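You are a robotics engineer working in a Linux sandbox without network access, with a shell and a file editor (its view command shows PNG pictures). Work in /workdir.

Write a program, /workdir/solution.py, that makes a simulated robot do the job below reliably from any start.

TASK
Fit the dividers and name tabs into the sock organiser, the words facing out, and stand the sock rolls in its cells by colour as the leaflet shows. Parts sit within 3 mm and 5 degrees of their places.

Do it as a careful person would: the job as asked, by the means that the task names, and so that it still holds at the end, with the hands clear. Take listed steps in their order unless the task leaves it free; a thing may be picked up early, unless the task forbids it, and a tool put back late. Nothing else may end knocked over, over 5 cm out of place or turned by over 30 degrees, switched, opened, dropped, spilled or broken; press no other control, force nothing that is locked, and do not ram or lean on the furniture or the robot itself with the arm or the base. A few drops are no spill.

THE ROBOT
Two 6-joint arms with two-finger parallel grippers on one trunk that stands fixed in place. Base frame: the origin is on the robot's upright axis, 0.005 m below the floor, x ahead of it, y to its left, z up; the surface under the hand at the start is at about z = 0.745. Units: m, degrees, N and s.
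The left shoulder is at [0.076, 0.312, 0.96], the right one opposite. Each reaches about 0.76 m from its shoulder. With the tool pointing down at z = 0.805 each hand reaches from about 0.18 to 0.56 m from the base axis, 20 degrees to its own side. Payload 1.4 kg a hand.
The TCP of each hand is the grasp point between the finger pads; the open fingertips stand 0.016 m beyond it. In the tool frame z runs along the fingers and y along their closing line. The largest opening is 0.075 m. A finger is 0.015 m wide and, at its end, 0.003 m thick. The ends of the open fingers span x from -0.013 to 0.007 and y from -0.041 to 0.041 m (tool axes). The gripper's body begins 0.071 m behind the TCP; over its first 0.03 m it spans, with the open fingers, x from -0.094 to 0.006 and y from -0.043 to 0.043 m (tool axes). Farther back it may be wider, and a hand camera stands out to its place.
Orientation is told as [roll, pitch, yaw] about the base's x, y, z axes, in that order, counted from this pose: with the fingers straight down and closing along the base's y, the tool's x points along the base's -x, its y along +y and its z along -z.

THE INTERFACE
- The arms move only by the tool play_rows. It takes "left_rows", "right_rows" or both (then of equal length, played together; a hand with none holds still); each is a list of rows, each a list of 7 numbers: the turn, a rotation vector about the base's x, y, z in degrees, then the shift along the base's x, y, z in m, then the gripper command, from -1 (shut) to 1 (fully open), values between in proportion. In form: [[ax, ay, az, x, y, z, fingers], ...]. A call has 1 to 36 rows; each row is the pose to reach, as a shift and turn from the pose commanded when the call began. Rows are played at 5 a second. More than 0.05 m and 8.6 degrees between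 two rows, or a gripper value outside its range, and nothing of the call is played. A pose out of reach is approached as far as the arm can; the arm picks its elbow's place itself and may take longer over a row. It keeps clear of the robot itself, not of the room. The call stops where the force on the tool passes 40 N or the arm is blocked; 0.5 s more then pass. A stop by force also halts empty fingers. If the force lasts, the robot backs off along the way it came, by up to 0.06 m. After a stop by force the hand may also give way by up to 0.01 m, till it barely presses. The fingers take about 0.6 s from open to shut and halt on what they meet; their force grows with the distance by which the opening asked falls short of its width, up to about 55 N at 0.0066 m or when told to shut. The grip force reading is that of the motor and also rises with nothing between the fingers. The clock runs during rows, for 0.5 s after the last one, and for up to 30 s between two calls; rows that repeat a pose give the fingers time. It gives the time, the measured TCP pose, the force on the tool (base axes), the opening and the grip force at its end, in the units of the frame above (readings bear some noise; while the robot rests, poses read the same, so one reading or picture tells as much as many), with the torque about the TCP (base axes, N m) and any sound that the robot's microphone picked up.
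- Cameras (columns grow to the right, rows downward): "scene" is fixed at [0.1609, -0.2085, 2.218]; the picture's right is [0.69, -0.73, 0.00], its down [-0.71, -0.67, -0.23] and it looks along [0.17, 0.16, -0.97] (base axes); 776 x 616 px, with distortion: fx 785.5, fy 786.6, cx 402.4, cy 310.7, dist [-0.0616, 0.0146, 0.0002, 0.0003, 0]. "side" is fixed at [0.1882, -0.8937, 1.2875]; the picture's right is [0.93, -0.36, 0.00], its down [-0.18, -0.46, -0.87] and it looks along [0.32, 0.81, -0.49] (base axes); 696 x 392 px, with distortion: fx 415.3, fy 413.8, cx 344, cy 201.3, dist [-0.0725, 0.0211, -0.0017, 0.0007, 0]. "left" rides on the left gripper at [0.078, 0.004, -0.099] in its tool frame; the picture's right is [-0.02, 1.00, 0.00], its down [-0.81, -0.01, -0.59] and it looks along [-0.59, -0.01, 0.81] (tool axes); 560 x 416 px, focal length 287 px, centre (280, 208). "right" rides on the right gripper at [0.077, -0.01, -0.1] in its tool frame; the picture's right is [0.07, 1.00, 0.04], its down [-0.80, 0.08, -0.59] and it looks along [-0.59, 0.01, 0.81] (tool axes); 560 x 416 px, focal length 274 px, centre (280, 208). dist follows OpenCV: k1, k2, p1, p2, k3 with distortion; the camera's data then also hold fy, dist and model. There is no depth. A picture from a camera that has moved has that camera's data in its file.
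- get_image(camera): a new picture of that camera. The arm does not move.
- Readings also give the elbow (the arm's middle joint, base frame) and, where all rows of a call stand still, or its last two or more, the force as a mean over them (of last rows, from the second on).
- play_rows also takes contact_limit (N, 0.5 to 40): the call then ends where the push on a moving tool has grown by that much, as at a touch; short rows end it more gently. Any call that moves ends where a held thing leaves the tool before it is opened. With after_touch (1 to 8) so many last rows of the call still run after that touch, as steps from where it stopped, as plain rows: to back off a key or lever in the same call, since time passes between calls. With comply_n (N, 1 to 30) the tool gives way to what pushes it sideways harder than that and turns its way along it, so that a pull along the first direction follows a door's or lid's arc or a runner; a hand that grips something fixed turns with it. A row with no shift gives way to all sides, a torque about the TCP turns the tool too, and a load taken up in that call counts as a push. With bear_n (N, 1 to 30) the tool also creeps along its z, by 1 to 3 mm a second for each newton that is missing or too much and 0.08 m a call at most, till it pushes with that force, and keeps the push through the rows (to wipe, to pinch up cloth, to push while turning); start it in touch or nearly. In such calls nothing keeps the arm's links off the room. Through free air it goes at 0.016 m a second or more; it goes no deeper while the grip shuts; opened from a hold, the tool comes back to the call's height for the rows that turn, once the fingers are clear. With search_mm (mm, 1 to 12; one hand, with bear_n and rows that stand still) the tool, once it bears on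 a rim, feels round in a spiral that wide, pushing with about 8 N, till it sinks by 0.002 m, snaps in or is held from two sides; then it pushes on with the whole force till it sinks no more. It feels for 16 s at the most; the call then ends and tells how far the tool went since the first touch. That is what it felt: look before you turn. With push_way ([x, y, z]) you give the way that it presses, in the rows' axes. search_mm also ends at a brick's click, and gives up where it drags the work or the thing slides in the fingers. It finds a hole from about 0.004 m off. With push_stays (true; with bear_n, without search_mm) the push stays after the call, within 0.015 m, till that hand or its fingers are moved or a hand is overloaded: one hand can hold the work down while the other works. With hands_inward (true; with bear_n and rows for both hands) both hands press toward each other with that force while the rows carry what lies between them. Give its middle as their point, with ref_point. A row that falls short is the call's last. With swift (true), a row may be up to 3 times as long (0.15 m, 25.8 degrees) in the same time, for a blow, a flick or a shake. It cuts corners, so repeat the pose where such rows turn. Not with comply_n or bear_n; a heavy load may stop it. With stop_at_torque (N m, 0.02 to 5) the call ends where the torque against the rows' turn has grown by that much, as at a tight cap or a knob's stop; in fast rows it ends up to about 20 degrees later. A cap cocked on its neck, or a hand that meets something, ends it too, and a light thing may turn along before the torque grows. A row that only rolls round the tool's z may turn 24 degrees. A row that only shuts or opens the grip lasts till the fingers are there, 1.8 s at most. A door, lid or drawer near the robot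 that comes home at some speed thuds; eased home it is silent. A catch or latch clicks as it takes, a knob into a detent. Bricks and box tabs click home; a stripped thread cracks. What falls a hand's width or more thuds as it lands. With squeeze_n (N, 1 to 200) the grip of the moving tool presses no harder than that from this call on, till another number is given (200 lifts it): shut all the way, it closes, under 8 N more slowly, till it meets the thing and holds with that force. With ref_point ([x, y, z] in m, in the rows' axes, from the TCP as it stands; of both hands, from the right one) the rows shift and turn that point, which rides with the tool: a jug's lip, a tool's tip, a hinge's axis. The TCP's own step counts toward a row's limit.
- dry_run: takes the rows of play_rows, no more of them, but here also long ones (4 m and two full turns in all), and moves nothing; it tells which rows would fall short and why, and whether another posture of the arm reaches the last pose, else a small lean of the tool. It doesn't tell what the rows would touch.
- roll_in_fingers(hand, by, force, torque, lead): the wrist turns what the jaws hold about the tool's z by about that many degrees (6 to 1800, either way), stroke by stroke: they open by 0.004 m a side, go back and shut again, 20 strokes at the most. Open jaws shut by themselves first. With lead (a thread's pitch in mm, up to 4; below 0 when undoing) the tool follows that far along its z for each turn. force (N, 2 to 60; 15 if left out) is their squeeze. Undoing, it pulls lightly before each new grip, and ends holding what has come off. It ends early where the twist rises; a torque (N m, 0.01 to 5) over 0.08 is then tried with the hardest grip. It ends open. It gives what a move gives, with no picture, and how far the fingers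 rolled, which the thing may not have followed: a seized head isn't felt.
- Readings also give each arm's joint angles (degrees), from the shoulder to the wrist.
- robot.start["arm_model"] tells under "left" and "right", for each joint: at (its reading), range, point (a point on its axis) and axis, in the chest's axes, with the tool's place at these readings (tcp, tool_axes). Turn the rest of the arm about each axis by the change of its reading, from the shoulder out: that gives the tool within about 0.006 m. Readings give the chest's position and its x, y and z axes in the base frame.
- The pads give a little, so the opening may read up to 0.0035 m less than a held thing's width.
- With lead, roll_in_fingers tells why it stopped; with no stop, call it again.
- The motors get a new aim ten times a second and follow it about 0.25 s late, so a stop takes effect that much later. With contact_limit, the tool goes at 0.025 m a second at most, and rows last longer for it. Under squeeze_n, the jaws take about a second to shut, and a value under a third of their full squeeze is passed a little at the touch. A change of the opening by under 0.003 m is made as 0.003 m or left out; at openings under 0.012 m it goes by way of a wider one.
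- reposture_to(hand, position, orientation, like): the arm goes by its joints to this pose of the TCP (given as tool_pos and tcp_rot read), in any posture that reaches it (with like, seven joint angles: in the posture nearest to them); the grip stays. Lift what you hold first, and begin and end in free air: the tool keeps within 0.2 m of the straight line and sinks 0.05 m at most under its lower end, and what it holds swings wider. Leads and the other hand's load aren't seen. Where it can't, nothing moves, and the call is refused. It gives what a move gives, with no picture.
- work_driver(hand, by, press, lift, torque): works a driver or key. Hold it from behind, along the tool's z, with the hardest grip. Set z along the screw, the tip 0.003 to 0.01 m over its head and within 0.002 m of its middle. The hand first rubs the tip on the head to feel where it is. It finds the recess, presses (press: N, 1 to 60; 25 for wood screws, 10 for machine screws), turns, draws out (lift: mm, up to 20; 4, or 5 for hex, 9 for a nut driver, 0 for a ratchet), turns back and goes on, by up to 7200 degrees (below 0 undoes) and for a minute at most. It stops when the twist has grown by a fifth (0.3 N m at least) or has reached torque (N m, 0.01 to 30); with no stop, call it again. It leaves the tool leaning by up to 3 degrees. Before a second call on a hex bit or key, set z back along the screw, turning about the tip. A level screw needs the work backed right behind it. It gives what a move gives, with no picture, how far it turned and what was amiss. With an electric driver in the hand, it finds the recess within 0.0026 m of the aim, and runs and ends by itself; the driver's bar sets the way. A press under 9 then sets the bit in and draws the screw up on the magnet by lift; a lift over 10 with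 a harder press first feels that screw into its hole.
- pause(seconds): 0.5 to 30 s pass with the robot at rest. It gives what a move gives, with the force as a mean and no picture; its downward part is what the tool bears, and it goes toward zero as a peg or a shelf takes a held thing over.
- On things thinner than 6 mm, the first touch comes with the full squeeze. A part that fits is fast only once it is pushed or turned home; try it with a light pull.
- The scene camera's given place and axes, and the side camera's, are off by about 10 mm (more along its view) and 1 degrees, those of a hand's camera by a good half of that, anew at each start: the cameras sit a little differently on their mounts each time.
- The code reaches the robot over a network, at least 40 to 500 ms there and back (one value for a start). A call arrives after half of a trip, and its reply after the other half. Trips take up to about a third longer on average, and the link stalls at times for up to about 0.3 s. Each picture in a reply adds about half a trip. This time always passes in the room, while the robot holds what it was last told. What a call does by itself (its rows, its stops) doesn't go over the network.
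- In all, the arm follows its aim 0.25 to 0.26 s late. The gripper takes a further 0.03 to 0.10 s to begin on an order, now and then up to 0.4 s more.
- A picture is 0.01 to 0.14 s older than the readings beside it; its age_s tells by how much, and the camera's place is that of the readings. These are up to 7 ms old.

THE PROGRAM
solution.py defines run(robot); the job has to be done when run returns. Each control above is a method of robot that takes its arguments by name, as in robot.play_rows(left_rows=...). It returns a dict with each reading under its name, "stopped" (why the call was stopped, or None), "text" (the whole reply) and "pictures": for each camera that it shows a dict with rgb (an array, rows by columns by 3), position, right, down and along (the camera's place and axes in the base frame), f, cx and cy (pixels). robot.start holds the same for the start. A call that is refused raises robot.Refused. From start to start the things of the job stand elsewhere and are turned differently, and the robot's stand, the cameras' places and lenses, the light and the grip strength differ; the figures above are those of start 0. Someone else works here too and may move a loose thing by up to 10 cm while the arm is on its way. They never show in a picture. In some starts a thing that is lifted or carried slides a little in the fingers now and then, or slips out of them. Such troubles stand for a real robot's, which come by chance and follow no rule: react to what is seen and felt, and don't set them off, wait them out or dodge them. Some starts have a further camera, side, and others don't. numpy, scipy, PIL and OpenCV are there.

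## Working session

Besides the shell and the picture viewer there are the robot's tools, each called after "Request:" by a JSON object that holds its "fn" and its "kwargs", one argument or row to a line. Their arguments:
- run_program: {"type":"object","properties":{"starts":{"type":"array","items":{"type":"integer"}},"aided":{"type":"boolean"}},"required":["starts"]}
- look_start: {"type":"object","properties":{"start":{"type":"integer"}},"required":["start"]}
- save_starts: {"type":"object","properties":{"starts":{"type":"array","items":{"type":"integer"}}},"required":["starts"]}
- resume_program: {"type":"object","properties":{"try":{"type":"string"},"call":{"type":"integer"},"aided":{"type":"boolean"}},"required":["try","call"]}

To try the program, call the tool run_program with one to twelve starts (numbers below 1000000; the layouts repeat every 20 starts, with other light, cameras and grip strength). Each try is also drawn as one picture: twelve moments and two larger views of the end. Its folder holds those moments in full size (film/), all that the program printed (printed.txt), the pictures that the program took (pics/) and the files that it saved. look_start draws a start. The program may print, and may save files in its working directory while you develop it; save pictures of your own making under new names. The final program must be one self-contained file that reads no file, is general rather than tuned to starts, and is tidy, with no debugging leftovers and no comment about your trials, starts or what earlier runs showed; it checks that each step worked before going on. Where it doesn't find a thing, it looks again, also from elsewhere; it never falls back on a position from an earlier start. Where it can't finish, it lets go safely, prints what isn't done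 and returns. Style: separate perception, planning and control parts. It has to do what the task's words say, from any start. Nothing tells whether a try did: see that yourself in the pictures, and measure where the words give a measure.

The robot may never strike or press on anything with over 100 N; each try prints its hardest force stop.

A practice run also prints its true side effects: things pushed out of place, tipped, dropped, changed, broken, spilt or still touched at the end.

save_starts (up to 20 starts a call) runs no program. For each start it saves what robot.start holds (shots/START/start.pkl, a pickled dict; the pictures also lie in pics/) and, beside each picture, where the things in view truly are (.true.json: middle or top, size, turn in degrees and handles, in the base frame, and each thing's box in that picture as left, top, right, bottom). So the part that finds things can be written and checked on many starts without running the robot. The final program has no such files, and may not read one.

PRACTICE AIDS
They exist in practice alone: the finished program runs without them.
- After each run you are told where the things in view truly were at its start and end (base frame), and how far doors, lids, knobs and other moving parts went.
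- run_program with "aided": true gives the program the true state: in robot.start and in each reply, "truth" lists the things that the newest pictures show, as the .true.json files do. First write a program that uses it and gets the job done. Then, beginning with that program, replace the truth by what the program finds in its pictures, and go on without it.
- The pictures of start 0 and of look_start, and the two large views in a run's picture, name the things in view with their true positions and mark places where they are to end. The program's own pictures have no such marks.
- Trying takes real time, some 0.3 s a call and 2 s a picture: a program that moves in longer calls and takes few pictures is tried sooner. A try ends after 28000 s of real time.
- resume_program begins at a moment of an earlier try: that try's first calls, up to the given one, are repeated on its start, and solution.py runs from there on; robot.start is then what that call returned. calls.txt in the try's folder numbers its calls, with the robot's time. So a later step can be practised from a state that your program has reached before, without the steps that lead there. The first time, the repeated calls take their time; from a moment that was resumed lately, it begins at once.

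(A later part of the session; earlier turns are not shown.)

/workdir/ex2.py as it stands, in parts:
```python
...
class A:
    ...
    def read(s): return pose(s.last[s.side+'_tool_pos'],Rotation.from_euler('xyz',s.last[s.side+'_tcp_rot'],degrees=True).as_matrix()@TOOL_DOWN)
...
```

View /workdir/crop.png

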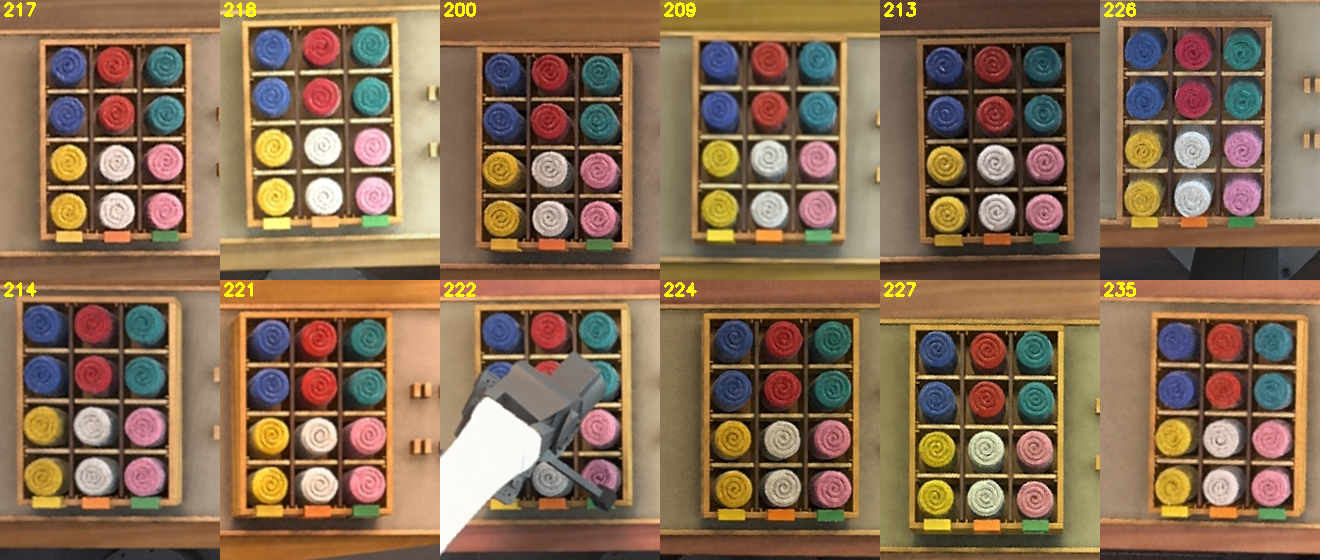

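```bash
cd /workdir && cp "$(ls runs/030_start222/film/*.png | sort | tail -1)" end222.png && ls runs/030_start222/film | tail -1 && md5sum solution.py && cat runs/029_start*/printed.txt runs/030_start*/printed.txt | sed -E 's/the (red|blue|teal|white|pink|yellow|green|orange) /the /; s/in row [0-9]+//' | cut -c1-100 | sort | uniq -c | sort -rn
```

```text
11_1551s.png
157fdf480ad39684dc0127a21f361c53  solution.py
     12 Done: the dividers, name tabs and sock rolls were all seen in their places.
      9 Setback: the right hand can't reach that far.
      8 Setback: the sock roll has shifted.
      5 Setback: the name tab can't be set down as it now sits in the fingers.
      2 Setback: the right hand was stopped: stopped  (right hand): the held thing left the tool; the comman
      1 Setback: the sock roll can't be set down as it now sits in the fingers.
      1 Setback: the short divider has shifted.
      1 Setback: the short divider has left the fingers.
      1 Setback: the short divider doesn't go into its place.
      1 Setback: the name tab is no longer where it was.
      1 Setback: the fingers met something on their way down to the sock roll.
      1 Setback: something near the name tab is no longer where it was.
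```

View /workdir/end222.png

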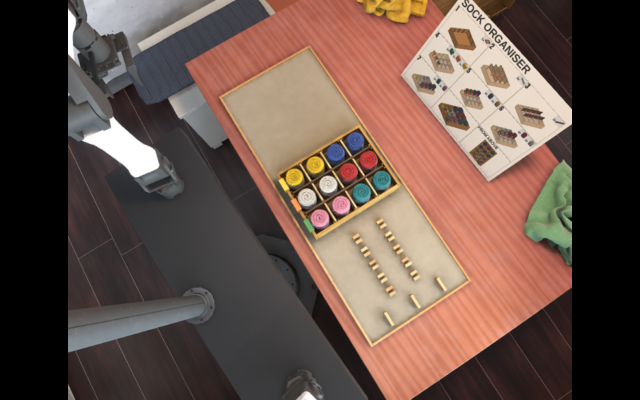

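```bash
cd /workdir && md5sum solution.py v/final_029.py && python3 -c "import ast;t=ast.parse(open('solution.py').read());print('run defined:',any(getattr(n,'name','')=='run' for n in t.body))" && wc -l solution.py
```

```text
157fdf480ad39684dc0127a21f361c53  solution.py
157fdf480ad39684dc0127a21f361c53  v/final_029.py
run defined: True
2539 solution.py
```

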